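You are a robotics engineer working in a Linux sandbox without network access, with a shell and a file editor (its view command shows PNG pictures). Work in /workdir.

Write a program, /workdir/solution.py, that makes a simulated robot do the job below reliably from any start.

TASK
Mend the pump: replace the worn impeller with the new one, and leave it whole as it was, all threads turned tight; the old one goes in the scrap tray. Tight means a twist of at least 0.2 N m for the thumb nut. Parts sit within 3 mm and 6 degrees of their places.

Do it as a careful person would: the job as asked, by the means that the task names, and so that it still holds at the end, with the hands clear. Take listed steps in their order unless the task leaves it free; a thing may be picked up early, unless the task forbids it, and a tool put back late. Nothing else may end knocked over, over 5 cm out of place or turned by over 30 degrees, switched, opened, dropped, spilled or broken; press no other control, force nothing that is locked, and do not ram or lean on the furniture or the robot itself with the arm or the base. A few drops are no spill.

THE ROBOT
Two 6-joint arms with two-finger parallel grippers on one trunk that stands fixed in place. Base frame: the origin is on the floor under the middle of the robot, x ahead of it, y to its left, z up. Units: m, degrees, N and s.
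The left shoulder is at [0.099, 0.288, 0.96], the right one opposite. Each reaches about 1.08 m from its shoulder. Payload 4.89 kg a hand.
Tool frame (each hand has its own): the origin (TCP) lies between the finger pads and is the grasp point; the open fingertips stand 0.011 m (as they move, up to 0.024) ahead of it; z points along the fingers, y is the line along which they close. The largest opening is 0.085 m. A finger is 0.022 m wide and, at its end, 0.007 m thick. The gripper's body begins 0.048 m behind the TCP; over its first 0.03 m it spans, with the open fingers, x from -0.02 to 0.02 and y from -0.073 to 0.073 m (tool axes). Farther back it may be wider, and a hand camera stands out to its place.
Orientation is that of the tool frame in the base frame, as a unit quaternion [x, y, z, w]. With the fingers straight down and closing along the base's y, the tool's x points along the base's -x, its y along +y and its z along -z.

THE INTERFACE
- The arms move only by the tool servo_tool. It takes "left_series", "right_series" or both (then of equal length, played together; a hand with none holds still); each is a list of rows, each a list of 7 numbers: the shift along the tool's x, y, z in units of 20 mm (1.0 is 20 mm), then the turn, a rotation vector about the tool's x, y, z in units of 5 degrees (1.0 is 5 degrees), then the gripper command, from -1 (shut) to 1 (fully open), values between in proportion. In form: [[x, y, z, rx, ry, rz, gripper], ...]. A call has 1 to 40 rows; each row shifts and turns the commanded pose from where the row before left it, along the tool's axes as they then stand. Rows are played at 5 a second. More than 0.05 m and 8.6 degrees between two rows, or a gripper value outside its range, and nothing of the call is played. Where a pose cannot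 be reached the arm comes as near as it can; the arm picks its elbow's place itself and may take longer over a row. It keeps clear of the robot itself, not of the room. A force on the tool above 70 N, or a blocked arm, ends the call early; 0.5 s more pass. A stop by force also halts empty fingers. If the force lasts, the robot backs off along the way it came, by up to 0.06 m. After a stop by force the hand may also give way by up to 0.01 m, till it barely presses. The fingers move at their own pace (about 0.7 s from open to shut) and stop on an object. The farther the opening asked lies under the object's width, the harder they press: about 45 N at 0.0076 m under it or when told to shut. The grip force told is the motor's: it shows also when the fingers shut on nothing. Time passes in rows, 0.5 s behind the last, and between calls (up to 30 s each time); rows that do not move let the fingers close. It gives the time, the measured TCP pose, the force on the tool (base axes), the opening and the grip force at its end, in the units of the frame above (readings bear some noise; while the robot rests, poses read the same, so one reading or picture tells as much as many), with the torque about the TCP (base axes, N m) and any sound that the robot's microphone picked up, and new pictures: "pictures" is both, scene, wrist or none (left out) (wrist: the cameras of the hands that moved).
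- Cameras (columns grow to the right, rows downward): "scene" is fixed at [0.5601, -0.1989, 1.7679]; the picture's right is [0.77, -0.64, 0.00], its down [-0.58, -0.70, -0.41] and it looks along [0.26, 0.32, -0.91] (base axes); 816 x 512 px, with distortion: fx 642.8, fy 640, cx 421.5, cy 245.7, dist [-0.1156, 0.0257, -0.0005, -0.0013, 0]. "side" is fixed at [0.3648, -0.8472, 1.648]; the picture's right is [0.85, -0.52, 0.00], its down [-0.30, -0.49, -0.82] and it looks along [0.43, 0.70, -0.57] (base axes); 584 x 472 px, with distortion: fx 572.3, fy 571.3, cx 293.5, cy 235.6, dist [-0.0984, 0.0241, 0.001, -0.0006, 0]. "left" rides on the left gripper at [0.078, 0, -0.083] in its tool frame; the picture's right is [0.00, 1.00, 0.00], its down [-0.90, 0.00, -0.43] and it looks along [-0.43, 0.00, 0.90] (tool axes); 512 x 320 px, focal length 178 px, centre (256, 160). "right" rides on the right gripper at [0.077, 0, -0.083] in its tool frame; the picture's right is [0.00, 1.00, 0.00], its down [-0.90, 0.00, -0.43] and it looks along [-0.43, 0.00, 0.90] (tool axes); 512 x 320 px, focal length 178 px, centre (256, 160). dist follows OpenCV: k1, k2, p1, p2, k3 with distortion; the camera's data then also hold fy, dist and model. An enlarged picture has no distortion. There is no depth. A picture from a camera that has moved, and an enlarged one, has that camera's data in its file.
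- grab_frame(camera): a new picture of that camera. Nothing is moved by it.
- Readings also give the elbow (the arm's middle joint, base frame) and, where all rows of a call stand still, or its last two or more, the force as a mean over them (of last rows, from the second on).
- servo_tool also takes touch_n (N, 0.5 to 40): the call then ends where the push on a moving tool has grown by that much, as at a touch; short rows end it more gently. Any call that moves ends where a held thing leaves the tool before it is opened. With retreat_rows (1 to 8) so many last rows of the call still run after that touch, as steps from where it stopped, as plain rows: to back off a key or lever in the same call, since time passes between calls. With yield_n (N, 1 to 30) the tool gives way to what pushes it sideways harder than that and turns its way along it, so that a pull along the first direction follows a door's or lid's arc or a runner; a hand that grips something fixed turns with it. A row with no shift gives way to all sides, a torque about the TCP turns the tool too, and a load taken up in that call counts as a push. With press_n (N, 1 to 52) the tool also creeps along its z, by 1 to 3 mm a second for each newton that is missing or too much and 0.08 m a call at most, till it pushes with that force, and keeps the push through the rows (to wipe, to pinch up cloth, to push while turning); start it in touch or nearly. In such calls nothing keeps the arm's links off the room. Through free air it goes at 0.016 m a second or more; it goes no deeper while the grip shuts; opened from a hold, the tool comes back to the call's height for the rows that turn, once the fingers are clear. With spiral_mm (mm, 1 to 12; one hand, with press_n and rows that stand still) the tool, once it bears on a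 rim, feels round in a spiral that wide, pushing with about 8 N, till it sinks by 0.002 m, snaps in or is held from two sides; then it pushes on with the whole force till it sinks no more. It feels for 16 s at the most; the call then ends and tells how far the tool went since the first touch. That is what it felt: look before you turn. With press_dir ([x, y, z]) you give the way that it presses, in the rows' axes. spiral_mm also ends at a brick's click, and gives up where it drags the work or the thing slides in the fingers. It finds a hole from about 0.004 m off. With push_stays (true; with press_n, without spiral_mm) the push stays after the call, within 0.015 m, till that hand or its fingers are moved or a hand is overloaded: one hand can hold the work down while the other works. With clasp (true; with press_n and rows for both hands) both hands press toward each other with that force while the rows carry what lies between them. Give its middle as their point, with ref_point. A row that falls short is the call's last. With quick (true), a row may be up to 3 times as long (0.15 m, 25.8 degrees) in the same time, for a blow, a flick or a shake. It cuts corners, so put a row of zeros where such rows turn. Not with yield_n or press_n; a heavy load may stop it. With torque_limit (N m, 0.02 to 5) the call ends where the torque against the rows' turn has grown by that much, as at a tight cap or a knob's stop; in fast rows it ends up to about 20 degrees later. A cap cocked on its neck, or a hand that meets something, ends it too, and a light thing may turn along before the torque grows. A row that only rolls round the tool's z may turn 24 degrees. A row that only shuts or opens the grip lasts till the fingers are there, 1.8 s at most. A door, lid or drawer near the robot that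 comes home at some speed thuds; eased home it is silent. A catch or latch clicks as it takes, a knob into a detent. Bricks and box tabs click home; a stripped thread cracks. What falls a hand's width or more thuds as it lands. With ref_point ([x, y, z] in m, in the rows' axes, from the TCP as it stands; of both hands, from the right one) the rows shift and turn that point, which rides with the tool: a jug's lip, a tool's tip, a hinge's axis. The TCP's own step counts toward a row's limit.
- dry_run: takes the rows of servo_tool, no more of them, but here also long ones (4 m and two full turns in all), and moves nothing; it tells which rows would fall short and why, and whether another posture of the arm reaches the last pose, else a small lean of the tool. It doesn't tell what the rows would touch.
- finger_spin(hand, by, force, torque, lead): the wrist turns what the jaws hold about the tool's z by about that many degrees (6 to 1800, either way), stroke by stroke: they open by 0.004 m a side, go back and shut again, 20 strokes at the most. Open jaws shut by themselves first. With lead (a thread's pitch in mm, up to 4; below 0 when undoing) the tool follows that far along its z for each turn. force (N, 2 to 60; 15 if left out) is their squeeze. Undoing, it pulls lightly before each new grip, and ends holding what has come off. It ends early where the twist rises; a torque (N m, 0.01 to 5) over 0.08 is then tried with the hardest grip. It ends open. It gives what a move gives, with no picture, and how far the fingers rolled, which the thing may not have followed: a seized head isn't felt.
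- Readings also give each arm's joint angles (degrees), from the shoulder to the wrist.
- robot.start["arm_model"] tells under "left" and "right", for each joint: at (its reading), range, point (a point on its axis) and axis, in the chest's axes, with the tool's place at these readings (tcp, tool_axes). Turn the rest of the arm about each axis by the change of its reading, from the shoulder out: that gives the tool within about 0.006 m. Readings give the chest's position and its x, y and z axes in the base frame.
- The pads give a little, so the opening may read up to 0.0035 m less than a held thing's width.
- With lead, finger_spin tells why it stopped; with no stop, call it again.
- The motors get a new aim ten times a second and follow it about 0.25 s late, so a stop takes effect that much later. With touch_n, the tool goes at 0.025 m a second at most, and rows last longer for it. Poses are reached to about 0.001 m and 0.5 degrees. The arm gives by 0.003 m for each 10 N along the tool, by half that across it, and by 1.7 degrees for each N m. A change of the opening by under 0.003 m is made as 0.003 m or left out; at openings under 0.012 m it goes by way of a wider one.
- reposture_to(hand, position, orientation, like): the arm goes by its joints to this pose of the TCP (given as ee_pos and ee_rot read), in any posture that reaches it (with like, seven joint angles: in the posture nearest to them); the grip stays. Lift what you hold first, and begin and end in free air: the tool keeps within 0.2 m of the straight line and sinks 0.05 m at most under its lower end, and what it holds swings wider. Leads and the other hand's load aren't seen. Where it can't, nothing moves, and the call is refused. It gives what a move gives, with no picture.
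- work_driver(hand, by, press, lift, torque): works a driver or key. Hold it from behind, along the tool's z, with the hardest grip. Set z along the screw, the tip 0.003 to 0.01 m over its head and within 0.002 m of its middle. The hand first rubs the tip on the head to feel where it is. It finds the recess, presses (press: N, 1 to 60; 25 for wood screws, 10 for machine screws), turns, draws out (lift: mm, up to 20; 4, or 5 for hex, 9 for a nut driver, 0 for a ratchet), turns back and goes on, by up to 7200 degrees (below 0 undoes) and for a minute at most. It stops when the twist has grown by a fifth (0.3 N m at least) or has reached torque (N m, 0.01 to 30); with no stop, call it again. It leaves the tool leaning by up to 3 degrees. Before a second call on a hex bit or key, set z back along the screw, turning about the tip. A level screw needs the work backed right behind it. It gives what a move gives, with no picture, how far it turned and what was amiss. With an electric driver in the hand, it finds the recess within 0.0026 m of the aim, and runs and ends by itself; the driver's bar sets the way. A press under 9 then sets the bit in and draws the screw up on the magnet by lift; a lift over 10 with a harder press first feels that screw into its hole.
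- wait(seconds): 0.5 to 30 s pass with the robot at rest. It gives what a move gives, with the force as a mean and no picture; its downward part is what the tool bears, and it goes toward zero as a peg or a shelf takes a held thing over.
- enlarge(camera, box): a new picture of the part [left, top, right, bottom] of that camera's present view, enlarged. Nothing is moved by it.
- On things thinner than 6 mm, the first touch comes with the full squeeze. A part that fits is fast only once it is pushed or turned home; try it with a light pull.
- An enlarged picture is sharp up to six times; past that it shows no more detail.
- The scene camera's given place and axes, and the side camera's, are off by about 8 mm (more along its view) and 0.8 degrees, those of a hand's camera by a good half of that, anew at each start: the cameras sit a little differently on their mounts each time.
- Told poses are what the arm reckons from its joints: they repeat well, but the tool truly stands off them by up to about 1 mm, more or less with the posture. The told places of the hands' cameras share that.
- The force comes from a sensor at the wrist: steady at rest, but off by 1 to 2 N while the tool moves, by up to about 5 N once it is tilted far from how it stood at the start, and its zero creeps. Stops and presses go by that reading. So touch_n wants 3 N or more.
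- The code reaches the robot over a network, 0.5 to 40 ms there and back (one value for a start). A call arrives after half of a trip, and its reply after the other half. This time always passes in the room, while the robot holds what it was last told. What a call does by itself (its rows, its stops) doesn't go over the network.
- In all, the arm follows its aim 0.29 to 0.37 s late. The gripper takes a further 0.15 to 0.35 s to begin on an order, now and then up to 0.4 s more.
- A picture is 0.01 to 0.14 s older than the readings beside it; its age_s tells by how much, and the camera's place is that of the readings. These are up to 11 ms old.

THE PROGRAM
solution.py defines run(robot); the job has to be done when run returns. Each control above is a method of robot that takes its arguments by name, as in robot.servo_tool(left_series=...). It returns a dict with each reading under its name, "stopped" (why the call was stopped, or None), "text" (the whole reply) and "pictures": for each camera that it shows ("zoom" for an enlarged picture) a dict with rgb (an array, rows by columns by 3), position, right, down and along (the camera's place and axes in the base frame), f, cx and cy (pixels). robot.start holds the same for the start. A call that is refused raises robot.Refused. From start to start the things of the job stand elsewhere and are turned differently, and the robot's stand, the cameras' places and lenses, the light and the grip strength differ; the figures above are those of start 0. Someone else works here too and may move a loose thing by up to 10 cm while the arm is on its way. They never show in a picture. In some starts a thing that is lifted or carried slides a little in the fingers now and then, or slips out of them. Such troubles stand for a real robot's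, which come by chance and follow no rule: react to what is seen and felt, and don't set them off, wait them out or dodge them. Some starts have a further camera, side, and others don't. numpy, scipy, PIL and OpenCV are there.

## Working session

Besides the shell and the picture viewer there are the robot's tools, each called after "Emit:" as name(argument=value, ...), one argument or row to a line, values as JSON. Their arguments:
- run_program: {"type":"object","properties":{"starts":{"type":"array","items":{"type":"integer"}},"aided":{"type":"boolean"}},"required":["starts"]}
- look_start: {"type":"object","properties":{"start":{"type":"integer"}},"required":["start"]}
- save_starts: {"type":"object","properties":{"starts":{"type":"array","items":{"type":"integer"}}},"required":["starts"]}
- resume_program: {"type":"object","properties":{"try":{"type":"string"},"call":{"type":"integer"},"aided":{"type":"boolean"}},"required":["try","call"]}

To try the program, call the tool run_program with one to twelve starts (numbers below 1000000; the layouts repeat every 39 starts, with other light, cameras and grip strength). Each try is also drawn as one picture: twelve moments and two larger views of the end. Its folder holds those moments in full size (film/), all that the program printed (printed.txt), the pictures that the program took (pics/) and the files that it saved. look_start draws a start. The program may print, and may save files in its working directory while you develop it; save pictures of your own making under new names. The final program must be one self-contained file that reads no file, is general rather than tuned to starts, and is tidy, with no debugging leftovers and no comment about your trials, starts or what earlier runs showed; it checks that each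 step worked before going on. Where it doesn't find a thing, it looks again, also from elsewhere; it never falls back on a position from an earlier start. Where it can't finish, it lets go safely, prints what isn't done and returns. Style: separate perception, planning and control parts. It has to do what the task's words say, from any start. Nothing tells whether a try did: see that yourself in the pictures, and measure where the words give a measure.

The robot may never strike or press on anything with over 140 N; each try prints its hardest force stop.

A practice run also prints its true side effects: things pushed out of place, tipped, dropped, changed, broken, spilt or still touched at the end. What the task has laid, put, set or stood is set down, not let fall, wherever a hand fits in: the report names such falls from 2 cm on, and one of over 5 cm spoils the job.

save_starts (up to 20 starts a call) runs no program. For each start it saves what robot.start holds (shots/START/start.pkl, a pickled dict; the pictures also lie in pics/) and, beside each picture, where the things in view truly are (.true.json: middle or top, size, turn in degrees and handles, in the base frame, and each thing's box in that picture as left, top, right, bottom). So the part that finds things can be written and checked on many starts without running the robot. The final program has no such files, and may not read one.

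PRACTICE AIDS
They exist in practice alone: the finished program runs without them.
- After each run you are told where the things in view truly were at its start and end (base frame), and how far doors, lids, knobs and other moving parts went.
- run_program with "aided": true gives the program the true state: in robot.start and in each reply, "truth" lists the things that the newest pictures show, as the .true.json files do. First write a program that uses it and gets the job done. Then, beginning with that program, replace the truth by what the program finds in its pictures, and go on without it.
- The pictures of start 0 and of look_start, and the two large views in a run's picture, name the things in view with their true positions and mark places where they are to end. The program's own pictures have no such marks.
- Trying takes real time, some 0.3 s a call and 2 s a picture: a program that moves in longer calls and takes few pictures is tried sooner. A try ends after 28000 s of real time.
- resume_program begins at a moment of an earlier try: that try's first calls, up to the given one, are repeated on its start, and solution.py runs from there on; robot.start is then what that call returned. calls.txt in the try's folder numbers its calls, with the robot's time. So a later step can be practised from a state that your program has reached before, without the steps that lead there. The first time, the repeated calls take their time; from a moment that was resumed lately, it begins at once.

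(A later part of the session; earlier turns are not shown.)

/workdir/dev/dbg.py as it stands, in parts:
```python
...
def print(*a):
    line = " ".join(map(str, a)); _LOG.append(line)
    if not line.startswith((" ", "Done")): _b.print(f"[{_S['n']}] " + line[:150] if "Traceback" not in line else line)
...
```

```bash
cd /workdir && cat src/e_job.py
```

```text
# ======================================================================================
# The job
# ======================================================================================

USUAL_BENCH_HEIGHT = 0.73
NO_OBSTACLES = np.zeros((0, 4))
TALLEST_PART = COVER.height
ATTEMPTS = 8


class Workshop:
    """Both arms and all cameras, with what is known of the things: looking, taking and putting."""

    def __init__(self, robot):
        self.arms = [Arm(robot, side) for side in ("left", "right")]
        self.fixed_cameras = [FixedCamera(robot, name) for name in ("scene", "side") if name in robot.start["pictures"]]
        self.things, self.bench, self.pump = [], None, None
        self.working = None   # the arm that is out over the bench

    # ---- moving

    def level(self):
        return self.pump.place[2, 3]

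    def obstacles(self, but=None):
        return posts(thing for thing in self.things if thing is not but)

    def surroundings(self, but):
        return np.vstack([self.obstacles(but), self.bench.strangers])

    def arm_for(self, place):
        """The arm that holds something, else the one at the pump unless the other reaches the place better."""
        def stretch(arm):
            return max(norm(arm.reach.shoulder[:2] - place[:2, 3]), Reach.EASY_RANGE)

        return min(self.arms, key=lambda arm: (arm.load is None, stretch(arm)))

    def safe_height(self, arm, way):
        body = hand_points(arm.gap)
        if arm.load is not None:
            body = np.vstack([body, apply(arm.hold, arm.load.shape.points)])
        return travel_height(arm.reach, way, body, self.obstacles(arm.load), self.level() + TALLEST_PART - 0.015)

    def travel(self, arm, goal):
        """Bring the hand, and what it holds, to the goal: up, over all that is known, and down."""
        if self.working not in (None, arm):
            self.rest(self.working)
        self.working = arm
        goal = arm.reach.drawn_in(goal)
        height = self.safe_height(arm, arm.reach.way(arm.tool, goal, 0.015))
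        corners = [raised(end, height - end[2, 3]) for end in (arm.tool, goal) if end[2, 3] < height - 3 * MM]
        for corner in corners + [goal]:
            arm.move(arm.reach.drawn_in(corner), 0.04 if arm.load is None else 0.03)

    def rest(self, arm):
        """Take the hand out of the way, and out of the fixed cameras' view of the bench."""
        goal = arm.reach.twisted(arm.reach.shoulder + [0.42, 0.1 * arm.reach.sense, 0.08], 0)
        if self.pump is None:
            arm.move(goal, 0.04)
        else:
            self.travel(arm, goal)
        self.working = None

    def back_off(self, arm, distance=0.03):
        arm.move(arm.reach.drawn_in(withdrawn(arm.tool, distance)), 0.015)

    def straighten(self, arm):
        """Lift a tilted hand over all that is known, and turn its fingers straight down."""
        if abs(tilt_of(arm.tool)) > 5:
            goal = hand_pose(arm.tool[:3, 3], yaw_of(arm.tool))
            self.travel(arm, raised(goal, max(0.0, self.safe_height(arm, [arm.tool, goal]) - goal[2, 3])))

    def viewpoint(self, arm, place, height, twist=0):
        return arm.reach.twisted(place[:3, 3] + [0, 0, height], twist)

    # ---- measuring the pump

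    def survey(self):
        """Find the pump and measure it, and the cameras against it. Gives the scene camera's view."""
        for arm in self.arms:
            self.rest(arm)
        views = [camera.view() for camera in self.fixed_cameras]
        ahead = upright((0.85, 0, USUAL_BENCH_HEIGHT))
        for view in chain(views, (arm.camera.view() for arm in self.arms)):
            place = find_pump(view, ahead, 0.5)
            if place is not None:
                break
        else:
            raise Setback("the pump is not to be seen")
        self.pump = Thing("pump", WHOLE_PUMP, levelled(place))
        self.things = [self.pump]
        self.arms.sort(key=lambda arm: norm(arm.reach.shoulder[:2] - place[:2, 3]))
        self.feel_pump(self.arms[0])
        self.measure_pump(self.arms[0])
        self.calibrate_helper(self.arms[1])
        for camera, view in zip(self.fixed_cameras, views):
            place = find(view, WHOLE_PUMP, self.pump.place, 0.06, 5, UNSURE_HEIGHT, count=2)
            if place is not None:
                view.frame = self.pump.place @ inv(place) @ view.frame
                camera.frame = view.frame
        return views[0]

    def feel_pump(self, arm):
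        """Find the pump from close by, and learn its height by touching its top."""
        top = WHOLE_PUMP.height
        for twist in (0, -60, 60):
            self.travel(arm, self.viewpoint(arm, self.pump.place, top + 0.1, twist))
            place = find_pump(arm.camera.view(WHOLE_PUMP, self.pump.place, 0.03), self.pump.place, 0.06)
            if place is not None:
                break
        else:
            raise Setback("the pump is not to be seen from close by")
        self.pump.place = levelled(place)
        arm.set_fingers(0.0)
        on_top = self.viewpoint(arm, place, top + finger_tip(0))
        arm.move(arm.reach.drawn_in(raised(on_top, 0.025)))
        if not arm.feel(raised(on_top, -0.025), force=4):
            raise Setback("the fingers did not touch the top of the pump")
        self.pump.place[2, 3] = arm.tool[2, 3] - finger_tip(0) - top
        self.back_off(arm)
        arm.set_fingers(WIDE_OPEN)

    def sight_pump(self, arm):
        view = arm.camera.view(WHOLE_PUMP, self.pump.place, 5 * MM)
        place = find_pump(view, self.pump.place, 0.04, 8)
        if place is None:
            raise Setback(f"the {arm.side} hand's camera does not find the pump")
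        return view, place

    def measure_pump(self, arm):
        """Look at the pump from all round, which also shows how the hand's camera sits."""
        top, sightings = WHOLE_PUMP.height, []
        for twist, aside in ((-150, 0.03), (-75, -0.03), (0, 0.0), (75, 0.03), (150, -0.03)):
            beside = upright(self.pump.place[:3, 3], arm.reach.bearing(self.pump.place[:3, 3])) @ pose((0, aside, 0))
            arm.move(arm.reach.drawn_in(self.viewpoint(arm, beside, top + 0.055, twist)))
            sightings.append(self.sight_pump(arm))
        views, places = zip(*sightings)
        arm.camera.learn_bias(views)
        places = [arm.camera.bias @ place for place in places]
        place, arm.camera.mount, share = calibrate(views, WHOLE_PUMP, places, self.pump.place, STANDING)
        if share < GOOD_FIT:
            raise Setback("the views of the pump do not agree")
        self.pump.place = place

    def calibrate_helper(self, arm):
        """The other hand's camera needs less exactness: one look at the measured pump does."""
        self.travel(arm, self.viewpoint(arm, self.pump.place, WHOLE_PUMP.height + 0.07, -14 * arm.reach.sense))
        view, place = self.sight_pump(arm)
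        arm.camera.mount = calibrate([view], WHOLE_PUMP, [place], self.pump.place, FIXED)[1]

    # ---- looking for things

    def vacant(self, thing, place):
        """Whether the thing could lie at this pose: over the bench, and not where its like is known to lie."""
        middle = apply(place, thing.shape.middle)
        taken = any(norm(other.middle() - middle) < other.shape.radius for other in self.things
                    if other is not thing and not other.lost and other.shape.radius == thing.shape.radius)
        return not taken and (self.bench is None or self.bench.carries(place))

    def spot(self, view, thing, centre, reach):
        """The pose at which a view shows the thing standing on the bench, within reach of the centre; or None."""
        place = find(view, thing.shape, levelled(centre, self.level()), reach, play=STANDING + [0, 0, 0.004, 0, 0, 0],
                     allowed=partial(self.vacant, thing), count=10)
        return None if place is None else levelled(place, self.level())

    def spot_tumbled(self, views, thing, centre, reach):
        positions = resting_places(thing.shape, centre, reach, self.obstacles(thing), self.level())
        return find_tumbled(views, thing.shape, positions, partial(self.vacant, thing))

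    def spot_from_afar(self, thing, centre):
        """What each fixed camera makes of where the thing stands, with the hands out of the way."""
        if self.working is not None:
            self.rest(self.working)
        return [self.spot(camera.view(), thing, centre, 0.6) for camera in self.fixed_cameras]

    def sightings(self, thing):
        """What one view after another, from all round its last place, makes of where a thing lies."""
        last = levelled(thing.place, self.level())
        if thing.askew():
            yield thing.place
        for number, (centre, twist) in enumerate(lookouts(last, self.pump.place)):
            arm = self.arm_for(centre)
            self.travel(arm, self.viewpoint(arm, centre, 0.21, twist))
            whole, near = arm.camera.view(), arm.camera.view(thing.shape, centre, 0.11)
            yield self.spot(whole, thing, centre, 0.35)
            if thing.seat is not None:
                yield find(near, thing.shape, thing.seat, 0.02, play=UNSURE_HEIGHT, count=3)
            if thing.shape is not TRAY:
                yield from islice(self.spot_tumbled([near], thing, centre[:3, 3], 0.22), 3)
            if number == 0:
                yield from self.spot_from_afar(thing, last)

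    def inspect(self, thing):
        """Look at a thing closely from two sides; gives the pose in which it lies, or None."""
        def lowest(twist):
            goal = arm.reach.drawn_in(arm.reach.twisted(thing.middle(), twist))
            return raised(goal, self.safe_height(arm, [goal]) - goal[2, 3])

        def hidden(goal):
            return round(5 * hidden_share(thing, apply(goal, arm.camera.in_tool[:3, 3]), self.obstacles(thing)))

        arm, views = self.arm_for(thing.place), []
        arm.set_fingers(WIDE_OPEN)
        for goal in sorted(map(lowest, (40, -40, 100, -100, 150, -150)), key=hidden)[:2]:
            self.travel(arm, goal)
            views.append(arm.camera.view(thing.shape, thing.place, thing.shape.radius + 0.01))
        return next(self.spot_tumbled(views, thing, thing.middle(), 0), None)

    def seek(self, thing):
        """Find out where and how a thing lies."""
        print(f"Looking for the {thing.name}.")
        last = thing.place
        for place in self.sightings(thing):
            if place is not None and thing.shape is not TRAY:
                thing.place = place
                place = self.inspect(thing)
            thing.place, thing.lost = last if place is None else place, place is None
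            if place is not None:
                if not thing.askew():
                    thing.place = levelled(place, self.level() if place[2, 3] < self.level() + 3 * MM else None)
                return
        raise Setback(f"the {thing.name} is not to be found")

    def sight(self, arm, thing):
        """Measure a standing thing with the camera of the hand that hovers over it; tells whether it is there."""
        view = arm.camera.view(thing.shape, thing.place, 0.015)
        for play in (STANDING, UNSURE_HEIGHT):
            place = find(view, thing.shape, levelled(thing.place), 0.02, play=play, count=3)
            if place is not None:
                thing.place = place
                break
        thing.lost = place is None
        return not thing.lost

    def check_hold(self, arm):
        """See how the held thing sits in the fingers; tells whether that could be made out."""
        hold = find_in_fingers(arm.camera.view_of_load(), arm.load.shape, arm.hold)
        if hold is not None:
            arm.hold = hold
        return hold is not None

    # ---- taking and putting

    def retrieve(self, thing):
        """If a thing is lost, find it; if it has toppled, stand it up, in as many steps as that takes."""
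        for _ in range(6):
            if thing.lost:
                self.seek(thing)
            if not thing.askew():
                return
            print(f"The {thing.name} lies tilted by {lean_of(thing.place):.0f} degrees.")
            chosen = plan_grasp(self.arms, thing, ALL_TILTS, self.surroundings(thing))
            if chosen is None:
                raise Setback(f"the {thing.name} cannot be taken as it lies")
            arm, grip = chosen
            self.hover(arm, thing, grip)
            with thing.reached_for(grip):
                view = arm.camera.view(thing.shape, thing.place, 0.015)
                seen = fit([view], thing.shape, thing.place, LOOSE / 5, 3 * MM)
                if seen.share < 0.7 * GOOD_FIT:
                    raise thing.in_doubt("is not seen ahead of the fingers")
            thing.place = seen.place
            self.grasp(arm, thing, grip)
            self.put_aside(arm, [arm])
        raise Setback(f"the {thing.name} will not stand")

    def hover(self, arm, thing, grip):
        if arm.load is None:
            arm.set_fingers(opening_for(thing.shape, grip))
        with thing.reached_for(grip):
            self.travel(arm, withdrawn(thing.place @ grip, HOVER))

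    def approach(self, thing, plan):
        """Hover over a thing until it is seen standing where the plan has it; gives that plan."""
        for _ in range(8):
            self.retrieve(thing)
            arm, grip = chosen = plan()
            self.hover(arm, thing, grip)
            expected = thing.place
            if (self.sight(arm, thing) and apart(thing.place, expected) < 8 * MM
                    and abs(wrapped(yaw_of(thing.place) - yaw_of(expected))) < 10):
                return chosen
        raise Setback(f"the {thing.name} could not be pinned down")

    def reach_down(self, arm, thing, grip):
        """From hovering over a thing, bring the open fingers round it."""
        goal = thing.place @ grip
        depth = finger_tip(arm.gap) - apply(inv(grip), thing.shape.points)[:, 2].min()
        with thing.reached_for(grip):
            arm.settle(arm.reach.drawn_in(withdrawn(goal, min(depth + 8 * MM, HOVER))), 0.8 * MM)
            if arm.feel(goal, 4 * MM) and norm(arm.tool[:3, 3] - goal[:3, 3]) > 4 * MM:
                raise thing.in_doubt("is not reached, as the fingers met something")

    def grasp(self, arm, thing, grip):
        """From hovering over a thing, take hold of it, if a last look shows it between the fingers."""
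        self.reach_down(arm, thing, grip)
        view = arm.camera.view(thing.shape, thing.place, 8 * MM)
        if fit([view], thing.shape, thing.place, LOOSE / 5, 2 * MM).share < 0.8 * GOOD_FIT:
            raise thing.in_doubt("is not seen between the fingers")
        arm.shut_on(thing)
        self.lift(arm, thing)

    def lift(self, arm, thing):
        arm.take_up(thing)
        if arm.feel(raised(arm.tool, 0.024), 5 * MM, 15):
            arm.release(arm.gap + 9 * MM)
            raise thing.in_doubt("does not come away")

    def take(self, thing, arms, tilts, goals=None):
        """Take a thing so that it can be brought to one of the goals, by way of the bench if need be."""
< truncated lines 311-316 >
...t None
            chosen = chosen or plan_grasp(self.arms, thing, (0,) if in_pump else TILTS, around)
            if chosen is None:
                raise Unfinished(f"the {thing.name} lies out of reach")
            return chosen

        direct = False
        for _ in range(3):
            arm, grip = self.approach(thing, plan)
            self.grasp(arm, thing, grip)
            if direct:
                return arm
            self.put_aside(arm, self.arms)
        raise Setback(f"no good grip on the {thing.name} was found")

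    def bring_over(self, arm, goals, height):
        """Carry the held thing to this height over the handiest of the goals; gives that goal."""
        goal, cost = plan_release(arm.reach, arm.load.shape, arm.hold, goals, self.surroundings(arm.load))
        if cost == np.inf:
            raise Setback(f"the {arm.load.name} cannot be brought there as it is held")
        self.travel(arm, raised(goal, height) @ inv(arm.hold))
        return goal

    def set_down(self, arm, spot):
        """Lower the held thing, as upright as the hand can turn it, until it rests at the spot; see how it stands."""
        thing, height = arm.load, TALLEST_PART + 5 * MM
        goals = resting_poses(thing.shape, arm.hold, spot, range(0, 360, 15))
        if thing.shape is COVER:   # the wrist could not turn it to its seat from all the way round
            goals = [goal for goal in goals if goal[:3, 0] @ thing.seat[:3, 0] > -0.5]
        self.bring_over(arm, goals, height)
        seen = self.check_hold(arm)
        goal, = resting_poses(thing.shape, arm.hold, spot, [yaw_of(arm.tool)])
        arm.move(arm.reach.drawn_in(raised(goal, height) @ inv(arm.hold)), 0.015)
        if not arm.feel(raised(goal, -0.015) @ inv(arm.hold), 4 * MM):
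            raise Setback(f"the {thing.name} found nothing to stand on")
        early = thing.place[2, 3] - goal[2, 3]
        if seen and early > 12 * MM:
            self.bench.keep_off(goal, thing.shape.radius)
            raise Setback(f"something is in the way of the {thing.name}")
        arm.release(opening_for(thing.shape, inv(arm.hold)))
        thing.place = raised(goal, early if seen and early > 5 * MM else 0)
        thing.lost = thing.askew()
        self.back_off(arm, HOVER)
        if not thing.lost and not self.sight(arm, thing):
            raise Setback(f"the {thing.name} does not stand where it was put")

    def put_aside(self, arm, arms):
        """Put the held thing on a free place of the bench that these arms reach."""
        thing, reaches = arm.load, [each.reach for each in arms]
        self.set_down(arm, free_spot(self.bench, thing.shape, self.obstacles(thing), reaches, thing.place))

    def recover(self):
        """After a setback: get the hand clear, and put whatever it holds on the bench."""
        arm = self.working
        if arm is None:
            return
        if arm.load is None:
            arm.set_fingers(max(arm.opening, arm.gap + 9 * MM))
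        with suppress(Setback):
            self.back_off(arm)
        self.straighten(arm)
        if arm.load is not None:
            self.put_aside(arm, {arm, self.arms[0]})

    def leave(self):
        """Let go safely and take the hand away."""
        self.recover()
        if self.working is not None:
            self.rest(self.working)


class Repair:
    """The steps of the job. Each checks its result, and can be begun anew after a setback."""

    def __init__(self, robot):
        self.shop, self.mishaps = Workshop(robot), (Setback, robot.Refused)
        self.arm = None   # the arm that works at the pump
        self.nuts = [Thing("first nut", NUT), Thing("second nut", NUT)]
        self.cover, self.plate = Thing("cover", COVER), Thing("inlet plate", PLATE)
        self.worn, self.new = Thing("worn impeller", WORN_IMPELLER), Thing("new impeller", NEW_IMPELLER)
        self.tray = Thing("scrap tray", TRAY)

    def steps(self):
        def each(words, step, parts):
            return [(words.format(part.name), partial(step, part)) for part in parts]

        return [("find the pump, the new impeller and the tray", self.get_ready),
                *each("take off the {}", self.take_off, [*self.nuts, self.cover]),
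                ("take off the inlet plate", self.take_off_plate),
                ("put the worn impeller in the scrap tray", self.scrap),
                *each("fit the {}", self.fit_part, [self.new, self.plate, self.cover]),
                ("make sure of the inlet plate", self.make_sure_of_plate),
                ("start the first nut", partial(self.run_down, self.nuts[0], 5)),
                *each("screw down the {}", self.screw_down, self.nuts[::-1]),
                ("tighten both nuts", self.tighten_nuts)]

    def attempt(self, step):
        for number in range(ATTEMPTS):
            try:
                if number:
                    self.shop.recover()
                return step()
            except self.mishaps as setback:
                print(f"Setback: {setback}.")
        raise Unfinished("there were too many setbacks")

    def get_ready(self):
        shop = self.shop
        view = shop.survey()
        self.arm, pump = shop.arms[0], shop.pump
        seats = {self.nuts[0]: (STUD_Y, NUT_Z), self.nuts[1]: (-STUD_Y, NUT_Z),
                 self.cover: (0, COVER_Z), self.plate: (0, PLATE_Z), self.worn: (0, IMPELLER_Z)}
        for part, (y, z) in seats.items():
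            part.place = part.seat = pump.place @ pose((0, y * MM, z * MM))
        for thing in (self.new, self.tray):
            thing.place = shop.spot(view, thing, pump.place, 0.7)
            if thing.place is None:
                thing.place, thing.lost = pump.place, True
                shop.seek(thing)
        shop.bench = Bench(view, pump.place, [pump, self.new, self.tray])
        pump.shape = PUMP_BODY
        shop.things += [*seats, self.new, self.tray]

    def reach_for_nut(self, nut):
        """Bring the open fingers round a nut on its stud; tells whether it is on its stud."""
        def plan():
            return self.arm, inv(nut.place) @ self.arm.reach.twisted(apply(nut.place @ grip_pose(NUT, 0), (0, 0, 0)), 0)

        self.shop.retrieve(nut)
        if nut.over_seat():
            _, grip = self.shop.approach(nut, plan)
        if nut.over_seat():
            self.arm.set_fingers(NUT_OPENING)
            self.shop.reach_down(self.arm, nut, grip)
        return nut.over_seat()

    def unscrew(self, nut):
        """With the fingers round a nut on its stud, undo it and lift it off."""
        arm = self.arm
        for _ in range(12):
            arm.regrip_nut(nut, -MAX_TWIST)
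            if arm.undo_stroke():
                nut.place = arm.tool @ inv(grip_pose(NUT, 0))
                return self.shop.lift(arm, nut)
            nut.place = raised(nut.seat, min(nut.height_over_seat() + STROKE_RISE, THREAD_LENGTH))
        raise nut.in_doubt("does not come off")

    def take_off(self, part):
        shop, arm = self.shop, self.arm
        shop.retrieve(part)
        if clearance(part.outline(), shop.surroundings(part)) > 0.015:
            return
        if part.shape is NUT and self.reach_for_nut(part):
            self.unscrew(part)
        else:
            arm = shop.take(part, shop.arms, TILTS)
        shop.put_aside(arm, {arm, self.arm})

    def plate_in_cover(self):
        """Whether the plate has come away with the cover: the cover stands high, and the plate is not in the pump."""
        shop, plate = self.shop, self.plate
        shop.retrieve(self.cover)
        if self.cover.place[2, 3] < shop.level() + 5 * MM:
            return False
        if plate.over_seat():
            shop.travel(self.arm, shop.viewpoint(self.arm, plate.seat, plate.shape.height + HOVER))
            shop.sight(self.arm, plate)
        return plate.lost

    def take_off_plate(self):
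        """A plate that is in the cover is parted from it by moving the cover on; if it sticks, it is left in it."""
        shop, plate = self.shop, self.plate
        for _ in range(2):
            if self.plate_in_cover():
                print("The inlet plate has come away with the cover.")
                plate.place = levelled(self.cover.place, shop.level())
                arm = shop.take(self.cover, shop.arms, TILTS)
                shop.put_aside(arm, {arm, self.arm})
        if self.plate_in_cover():
            shop.things.remove(plate)
        else:
            self.take_off(plate)

    def make_sure_of_plate(self):
        """If the plate was left in the cover and has dropped out of it since, fit it by itself."""
        shop, plate = self.shop, self.plate
        if plate in shop.things:
            return
        places = [place for place in shop.spot_from_afar(plate, plate.seat) if place is not None]
        if places:
            plate.place = places[0]
            shop.things.append(plate)
            for step, part in ((self.take_off, self.cover), (self.fit_part, plate), (self.fit_part, self.cover)):
                self.attempt(partial(step, part))

    def in_tray(self):
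        inside = apply(inv(self.tray.place), self.worn.place[:3, 3])
        return (abs(inside[:2]) < TRAY_INSIDE - 0.02).all() and abs(inside[2] - TRAY_FLOOR) < 5 * MM

    def scrap(self):
        shop, worn, tray = self.shop, self.worn, self.tray

        def floor():
            return tray.place[:3, 3] + [0, 0, TRAY_FLOOR]

        def plan():
            goal, cost = plan_release(arm.reach, worn.shape, arm.hold, any_yaw(floor()), shop.bench.strangers)
            if cost == np.inf:
                raise Setback("the tray is out of this hand's reach")
            return arm, inv(tray.place) @ raised(goal, 0.02) @ inv(arm.hold)

        if self.new.seat is None:
            shop.approach(worn, lambda: plan_grasp([self.arm], worn, (0,), NO_OBSTACLES))
            if not worn.over_seat():
                raise Setback("the worn impeller is not to be seen on its shaft")
            self.new.seat = worn.seat = upright(worn.seat[:3, 3], yaw_of(worn.place))
        shop.retrieve(tray)
        arm = shop.take(worn, shop.arms, TILTS, any_yaw(floor()))
        shop.approach(tray, plan)
        shop.set_down(arm, floor())
        if not (shop.sight(arm, tray) and self.in_tray()):
            raise Setback("the worn impeller is not seen in the tray")

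    def insert(self, part, entry, rest=0.0):
        """Lower a part into its seat, from this height over it down to the height where it comes to rest."""
        shop, arm = self.shop, self.arm
        shop.take(part, [arm], (0,), seat_poses(part))
        goal = shop.bring_over(arm, seat_poses(part), entry + 0.012)
        for _ in range(3):
            if not shop.check_hold(arm) or lean_of(arm.tool @ arm.hold) > 8:
                raise Setback(f"the {part.name} does not sit in the fingers as it should")
            arm.settle(raised(goal, entry + 4 * MM) @ inv(arm.hold))
            arm.feel(raised(goal, rest - 4 * MM) @ inv(arm.hold))
            if part.place[2, 3] > goal[2, 3] + rest + 2.5 * MM:
                arm.wriggle()
            if part.place[2, 3] < goal[2, 3] + rest + 2.5 * MM:
                arm.release(NUT_OPENING if part.shape is NUT else opening_for(part.shape, inv(arm.hold)))
                part.place = raised(goal, rest)
                return
            arm.move(raised(arm.tool, goal[2, 3] + entry + 0.012 - part.place[2, 3]), 0.01)
        raise Setback(f"the {part.name} does not go into its place")

    def check_seated(self, part):
        def sits_right(place):
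            turn = wrapped(yaw_of(place) - yaw_of(expected), part.shape.period) if part.shape.period else 0
            return norm(place[:3, 3] - expected[:3, 3]) < 2.7 * MM and max(lean_of(place), abs(turn)) < 5

        shop, arm, expected = self.shop, self.arm, part.place
        shop.back_off(arm)
        shop.travel(arm, shop.viewpoint(arm, expected, grip_pose(part.shape, 0)[2, 3] + HOVER))
        view = arm.camera.view(part.shape, expected, 0.01)
        place = find(view, part.shape, expected, 5 * MM, play=LOOSE, count=2)
        if place is None:
            raise part.in_doubt("is not seen in its place")
        centred = fit([view], part.shape, upright(expected[:3, 3], yaw_of(place)), CENTRED, 3 * MM)
        if not sits_right(place) and not (centred.share > GOOD_FIT and sits_right(centred.place)):
            raise part.in_doubt("does not sit right")

    def fit_part(self, part):
        if part in self.shop.things:
            self.insert(part, {NEW_IMPELLER: 21 * MM, PLATE: 11 * MM, COVER: 20 * MM}[part.shape])
            self.check_seated(part)

    def run_down(self, nut, strokes):
        """Set a nut on its stud if need be and turn it down by so many strokes at most; tells whether it is snug."""
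        arm, snug = self.arm, False
        if not self.reach_for_nut(nut):
            self.insert(nut, (STUD_TOP - NUT_Z) * MM, THREAD_LENGTH)
        while strokes and not snug:
            arm.regrip_nut(nut, MAX_TWIST)
            snug, strokes = arm.tighten_stroke(), strokes - 1
            nut.place = raised(nut.seat, 0 if snug else max(nut.height_over_seat() - STROKE_RISE, 0))
        arm.set_fingers(NUT_OPENING)
        return snug

    def screw_down(self, nut):
        if not self.run_down(nut, 10):
            raise nut.in_doubt("does not get snug")
        self.check_seated(nut)

    def tighten(self, nut):
        """Tighten a nut until it bears the twist; tells whether it was found tight within the first few steps."""
        if not self.reach_for_nut(nut):
            raise Setback(f"the {nut.name} is not on its stud")
        arm, readings = self.arm, []
        unloaded = arm.torque
        for _ in range(3):
            arm.regrip_nut(nut, MAX_TWIST)
            readings += arm.tighten(unloaded)
            if twist_borne(readings) >= TIGHT_ENOUGH:
                print(f"The {nut.name} bears a twist of {twist_borne(readings):.2f} N m.")
                arm.set_fingers(NUT_OPENING)
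                nut.place = nut.seat
                self.check_seated(nut)
                return max(readings[:6]) >= TIGHT_ENOUGH
        raise nut.in_doubt("does not get tight")

    def tighten_nuts(self):
        """Go from nut to nut until tightening the one has left the other tight."""
        self.tighten(self.nuts[0])
        for nut in self.nuts[::-1] * 2:
            if self.tighten(nut):
                break


def run(robot):
    repair = Repair(robot)
    steps = repair.steps()
    try:
        while steps:
            repair.attempt(steps[0][1])
            print(f"Done: {steps.pop(0)[0]}.")
    except Unfinished as reason:
        print(f"Giving up, as {reason}. Not done: {'; '.join(name for name, _ in steps)}.")
    try:
        repair.attempt(repair.shop.leave)
    except Unfinished as reason:
        print(f"The hand could not be taken away, as {reason}.")
```

```bash
cd /workdir && cat src/d_control.py && dev/build.sh clean && python3 dev/names.py | grep -v "unused local"; awk 'length>120' solution.py | wc -l; diff dev/final_035.py solution.py; ls runs | sed 's/.*_start//' | sort -n | uniq | tr '\n' ' '
```

```text
# ======================================================================================
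# Control
# ======================================================================================

MAX_ROLL = 24.0   # of the hand in one row
STROKE = 2 * MAX_TWIST
STROKE_RISE = 1 * MM * STROKE / 360
THREAD_LENGTH = 6.5 * MM
NUT_OPENING = NUT.width + 9 * MM   # wider fingers would brush the cover
TIGHTENING_STEP = 7
SNUG, TIGHT = 0.15, 0.36   # N m
TIGHT_ENOUGH = 0.28        # N m, if the fingers slip before they bring up the full twist


def twist_borne(readings):
    """The highest twist that two readings bear out, as a single one may be a passing peak."""
    return sorted([0, 0, *readings])[-2]


class Arm:
    """One arm: its moves, its fingers and what they hold."""

    def __init__(self, robot, side):
        self.robot, self.side = robot, side
        self.reach = Reach(robot.start, side)
        self.load, self.hold = None, None   # the held thing and its pose in the tool's frame
        self._read(robot.start)
        self.aim = self.tool                # the commanded pose, from which the next row starts
        self.opening = min(self.gap, WIDE_OPEN)
        self.camera = HandCamera(robot, self)

    def _read(self, reply):
        self.tool = pose(reply[f"{self.side}_ee_pos"])
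        self.tool[:3, :3] = Rotation.from_quat(reply[f"{self.side}_ee_rot"]).as_matrix()
        self.gap = reply[f"{self.side}_finger_gap"]
        self.force = np.array(reply[f"{self.side}_wrist_force"])
        self.torque = reply[f"{self.side}_ft_torque"][2]

    def _row(self, shift=(0, 0, 0), turn=(0, 0, 0)):
        return [*(float(value) / 0.02 for value in shift), *(float(value) / 5 for value in turn),
                float(self.opening) / 0.0425 - 1]

    def _rows_to(self, goal, step):
        way = self.reach.way(self.aim, goal, step)
        changes = [inv(before) @ after for before, after in zip(way, way[1:])]
        return [self._row(change[:3, 3], turn_of(change)) for change in changes]

    def _rolling_rows(self, angle, rise=0.0):
        """Rows that turn the upright hand anticlockwise, seen from above, about its own axis."""
        count = int(abs(angle) / MAX_ROLL + 0.999) or 1
        return [self._row((0, 0, -rise / count), (0, 0, -np.clip(angle / count, -MAX_ROLL, MAX_ROLL)))] * count

    def _play(self, rows, **options):
        """Play the rows; tells why they were stopped, if they were."""
        stopped = None
        while rows and not stopped:
            reply = self.robot.servo_tool(**{f"{self.side}_series": rows[:40]}, **options)
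            self._read(reply)
            for row in np.array(rows[:40]):
                self.aim = self.aim @ pose(row[:3] * 0.02, row[3:6] * 5)
            rows, stopped = rows[40:], reply["stopped"]
            if stopped or "press_n" in options:
                self.aim = self.tool
            if self.load is not None:
                self.load.place = self.tool @ self.hold
                if self.gap < self.load.shape.pinch(inv(self.hold))[0] - 5 * MM:
                    thing, self.load = self.load, None
                    raise thing.in_doubt("slipped out of the fingers")
        return stopped

    def _heed_readings(self):
        """In free air the tool stands at its aim but for friction, so the readings correct the aim in part."""
        miss = inv(self.aim) @ self.tool
        part = 0.4 if norm(miss[:3, 3]) < 4 * MM else 1.0
        self.aim = self.aim @ pose(part * miss[:3, 3], part * turn_of(miss))

    def move(self, goal, step=0.03):
        for _ in range(2):
            stopped = self._play(self._rows_to(goal, step) + [self._row()])
            if stopped or norm(self.force) > 12:
                raise Setback(f"the {self.side} hand ran into something")
            self._heed_readings()
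            if norm(self.tool[:3, 3] - goal[:3, 3]) < 6 * MM:
                return
        raise Setback(f"the {self.side} hand did not get where it should")

    def settle(self, goal, tolerance=0.35 * MM):
        """Move, and correct until the readings agree with the goal."""
        for _ in range(4):
            self.move(goal, 0.015)
            if apart(self.tool, goal) < tolerance and norm(turn_of(inv(self.tool) @ goal)) < 0.6:
                return

    def feel(self, goal, step=2 * MM, force=5.0):
        """Move slowly toward the goal; tells whether something was touched on the way."""
        return bool(self._play(self._rows_to(goal, step), touch_n=force))

    def wriggle(self):
        """Press the held part down, feeling round for its hole."""
        self._play([self._row()] * 3, press_n=10, spiral_mm=3)

    def set_fingers(self, opening):
        if min(opening, WIDE_OPEN) != self.opening:
            self.opening = min(opening, WIDE_OPEN)
            self._play([self._row()])

    def shut_on(self, thing):
        width = thing.shape.pinch(inv(thing.place) @ self.tool)[0]
        self.set_fingers(0.0)
        for _ in range(2):
            if -3.5 * MM < self.gap - width < 2 * MM:
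                return
            self._play([self._row()] * 2)
        self.set_fingers(width + 9 * MM)
        raise thing.in_doubt("is not felt between the fingers")

    def take_up(self, thing):
        """Count the thing between the shut fingers as held."""
        self.load, self.hold = thing, inv(self.tool) @ thing.place
        self.hold[1, 3] = 0

    def release(self, opening):
        self.load = None
        self.set_fingers(opening)

    def regrip_nut(self, nut, twist):
        """Let go of a nut on its stud, wind the wrist to this twist, and grip it again."""
        position = apply(raised(nut.seat, nut.height_over_seat()) @ grip_pose(NUT, 0), (0, 0, 0))
        self.set_fingers(NUT_OPENING)
        now = self.reach.twist(self.aim)
        self._play(self._rows_to(self.reach.twisted(position, now), 5 * MM) + self._rolling_rows(twist - now))
        self._heed_readings()
        self.shut_on(nut)

    def undo_stroke(self):
        """Turn the gripped nut one stroke up its thread, then pull lightly; tells whether it came free."""
        pull, height, force = 3 * MM, self.tool[2, 3] + STROKE_RISE, self.force[2]
        if self._play(self._rolling_rows(STROKE, STROKE_RISE) + [self._row((0, 0, -pull))] + [self._row()] * 2):
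            raise Setback("the nut does not turn")
        if self.tool[2, 3] - height > 0.6 * pull and force - self.force[2] < 3:
            return True
        self._play([self._row((0, 0, pull))])
        return False

    def tighten_stroke(self):
        """Turn the gripped nut one stroke down its thread, pressing lightly; tells whether it became snug."""
        return bool(self._play([self._row((0, 0, MM))] + self._rolling_rows(-STROKE, -STROKE_RISE), torque_limit=SNUG))

    def tighten(self, unloaded):
        """Turn the gripped nut on in steps, for one stroke at most, until it bears the full twist.

        The twist is read at rest, where the sensor is steady; unloaded is its reading with open fingers.
        Gives the twist after each step, which is low wherever the fingers slip over the knurl.
        """
        readings = []
        while twist_borne(readings) < TIGHT and len(readings) < STROKE // TIGHTENING_STEP:
            if self._play(self._rolling_rows(-TIGHTENING_STEP) + [self._row()] * 2):
                raise Setback(f"the {self.side} hand ran into something")
            readings.append(self.torque - unloaded)
        return readings


1796 solution.py
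unused run
0
1015a1016,1020
> def twist_borne(readings):
>     """The highest twist that two readings bear out, as a single one may be a passing peak."""
>     return sorted([0, 0, *readings])[-2]
> 
> 
1149c1154
<         Gives the twist borne after each step, which is low wherever the fingers slip over the knurl.
---
>         Gives the twist after each step, which is low wherever the fingers slip over the knurl.
1151,1152c1156,1157
<         borne = []
<         while max(borne, default=0) < TIGHT and len(borne) < STROKE // TIGHTENING_STEP:
---
>         readings = []
>         while twist_borne(readings) < TIGHT and len(readings) < STROKE // TIGHTENING_STEP:
1155,1156c1160,1161
<             borne.append(self.torque - unloaded)
<         return borne
---
>             readings.append(self.torque - unloaded)
>         return readings
1755c1760
<         """Tighten a nut until it bears the twist; tells whether it did so within a few steps."""
---
>         """Tighten a nut until it bears the twist; tells whether it was found tight within the first few steps."""
1758c1763
<         arm, borne = self.arm, []
---
>         arm, readings = self.arm, []
1762,1764c1767,1769
<             borne += arm.tighten(unloaded)
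<             if max(borne) >= TIGHT_ENOUGH:
<                 print(f"The {nut.name} bears a twist of {max(borne):.2f} N m.")
---
>             readings += arm.tighten(unloaded)
>             if twist_borne(readings) >= TIGHT_ENOUGH:
>                 print(f"The {nut.name} bears a twist of {twist_borne(readings):.2f} N m.")
1768c1773
<                 return len(borne) <= 6
---
>                 return max(readings[:6]) >= TIGHT_ENOUGH
0 1 2 3 4 5 6 7 8 9 10 11 12 13 14 15 17 19 20 21 22 23 24 25 26 27 28 29 30 31 32 33 34 35 36 37 38 39 40 41 42 43 44 45 46 47 48 49 50 51 52 53 54 55 56 57 58 59 62 63 67 78 79 80 81 82 83 84 85 86 87 88 89 90 91 92 94 100 105 1209 5660 20250 77783 314163 
```

```bash
cd /workdir && cp solution.py dev/final_037.py && md5sum solution.py && python3 -c "
import random
random.seed(20261227)
out=[];seen=set()
while len(out)<12:
    n=random.randrange(2000,999999)
    if n%39 not in seen:
        seen.add(n%39); out.append(n)
print(out,[n%39 for n in out])"
```

```text
61c86a657b74c375cb57ffd2aa72445c  solution.py
[838279, 955479, 856941, 741493, 132528, 74479, 610159, 387360, 860378, 295290, 266089, 100635] [13, 18, 33, 25, 6, 28, 4, 12, 38, 21, 31, 15]
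```

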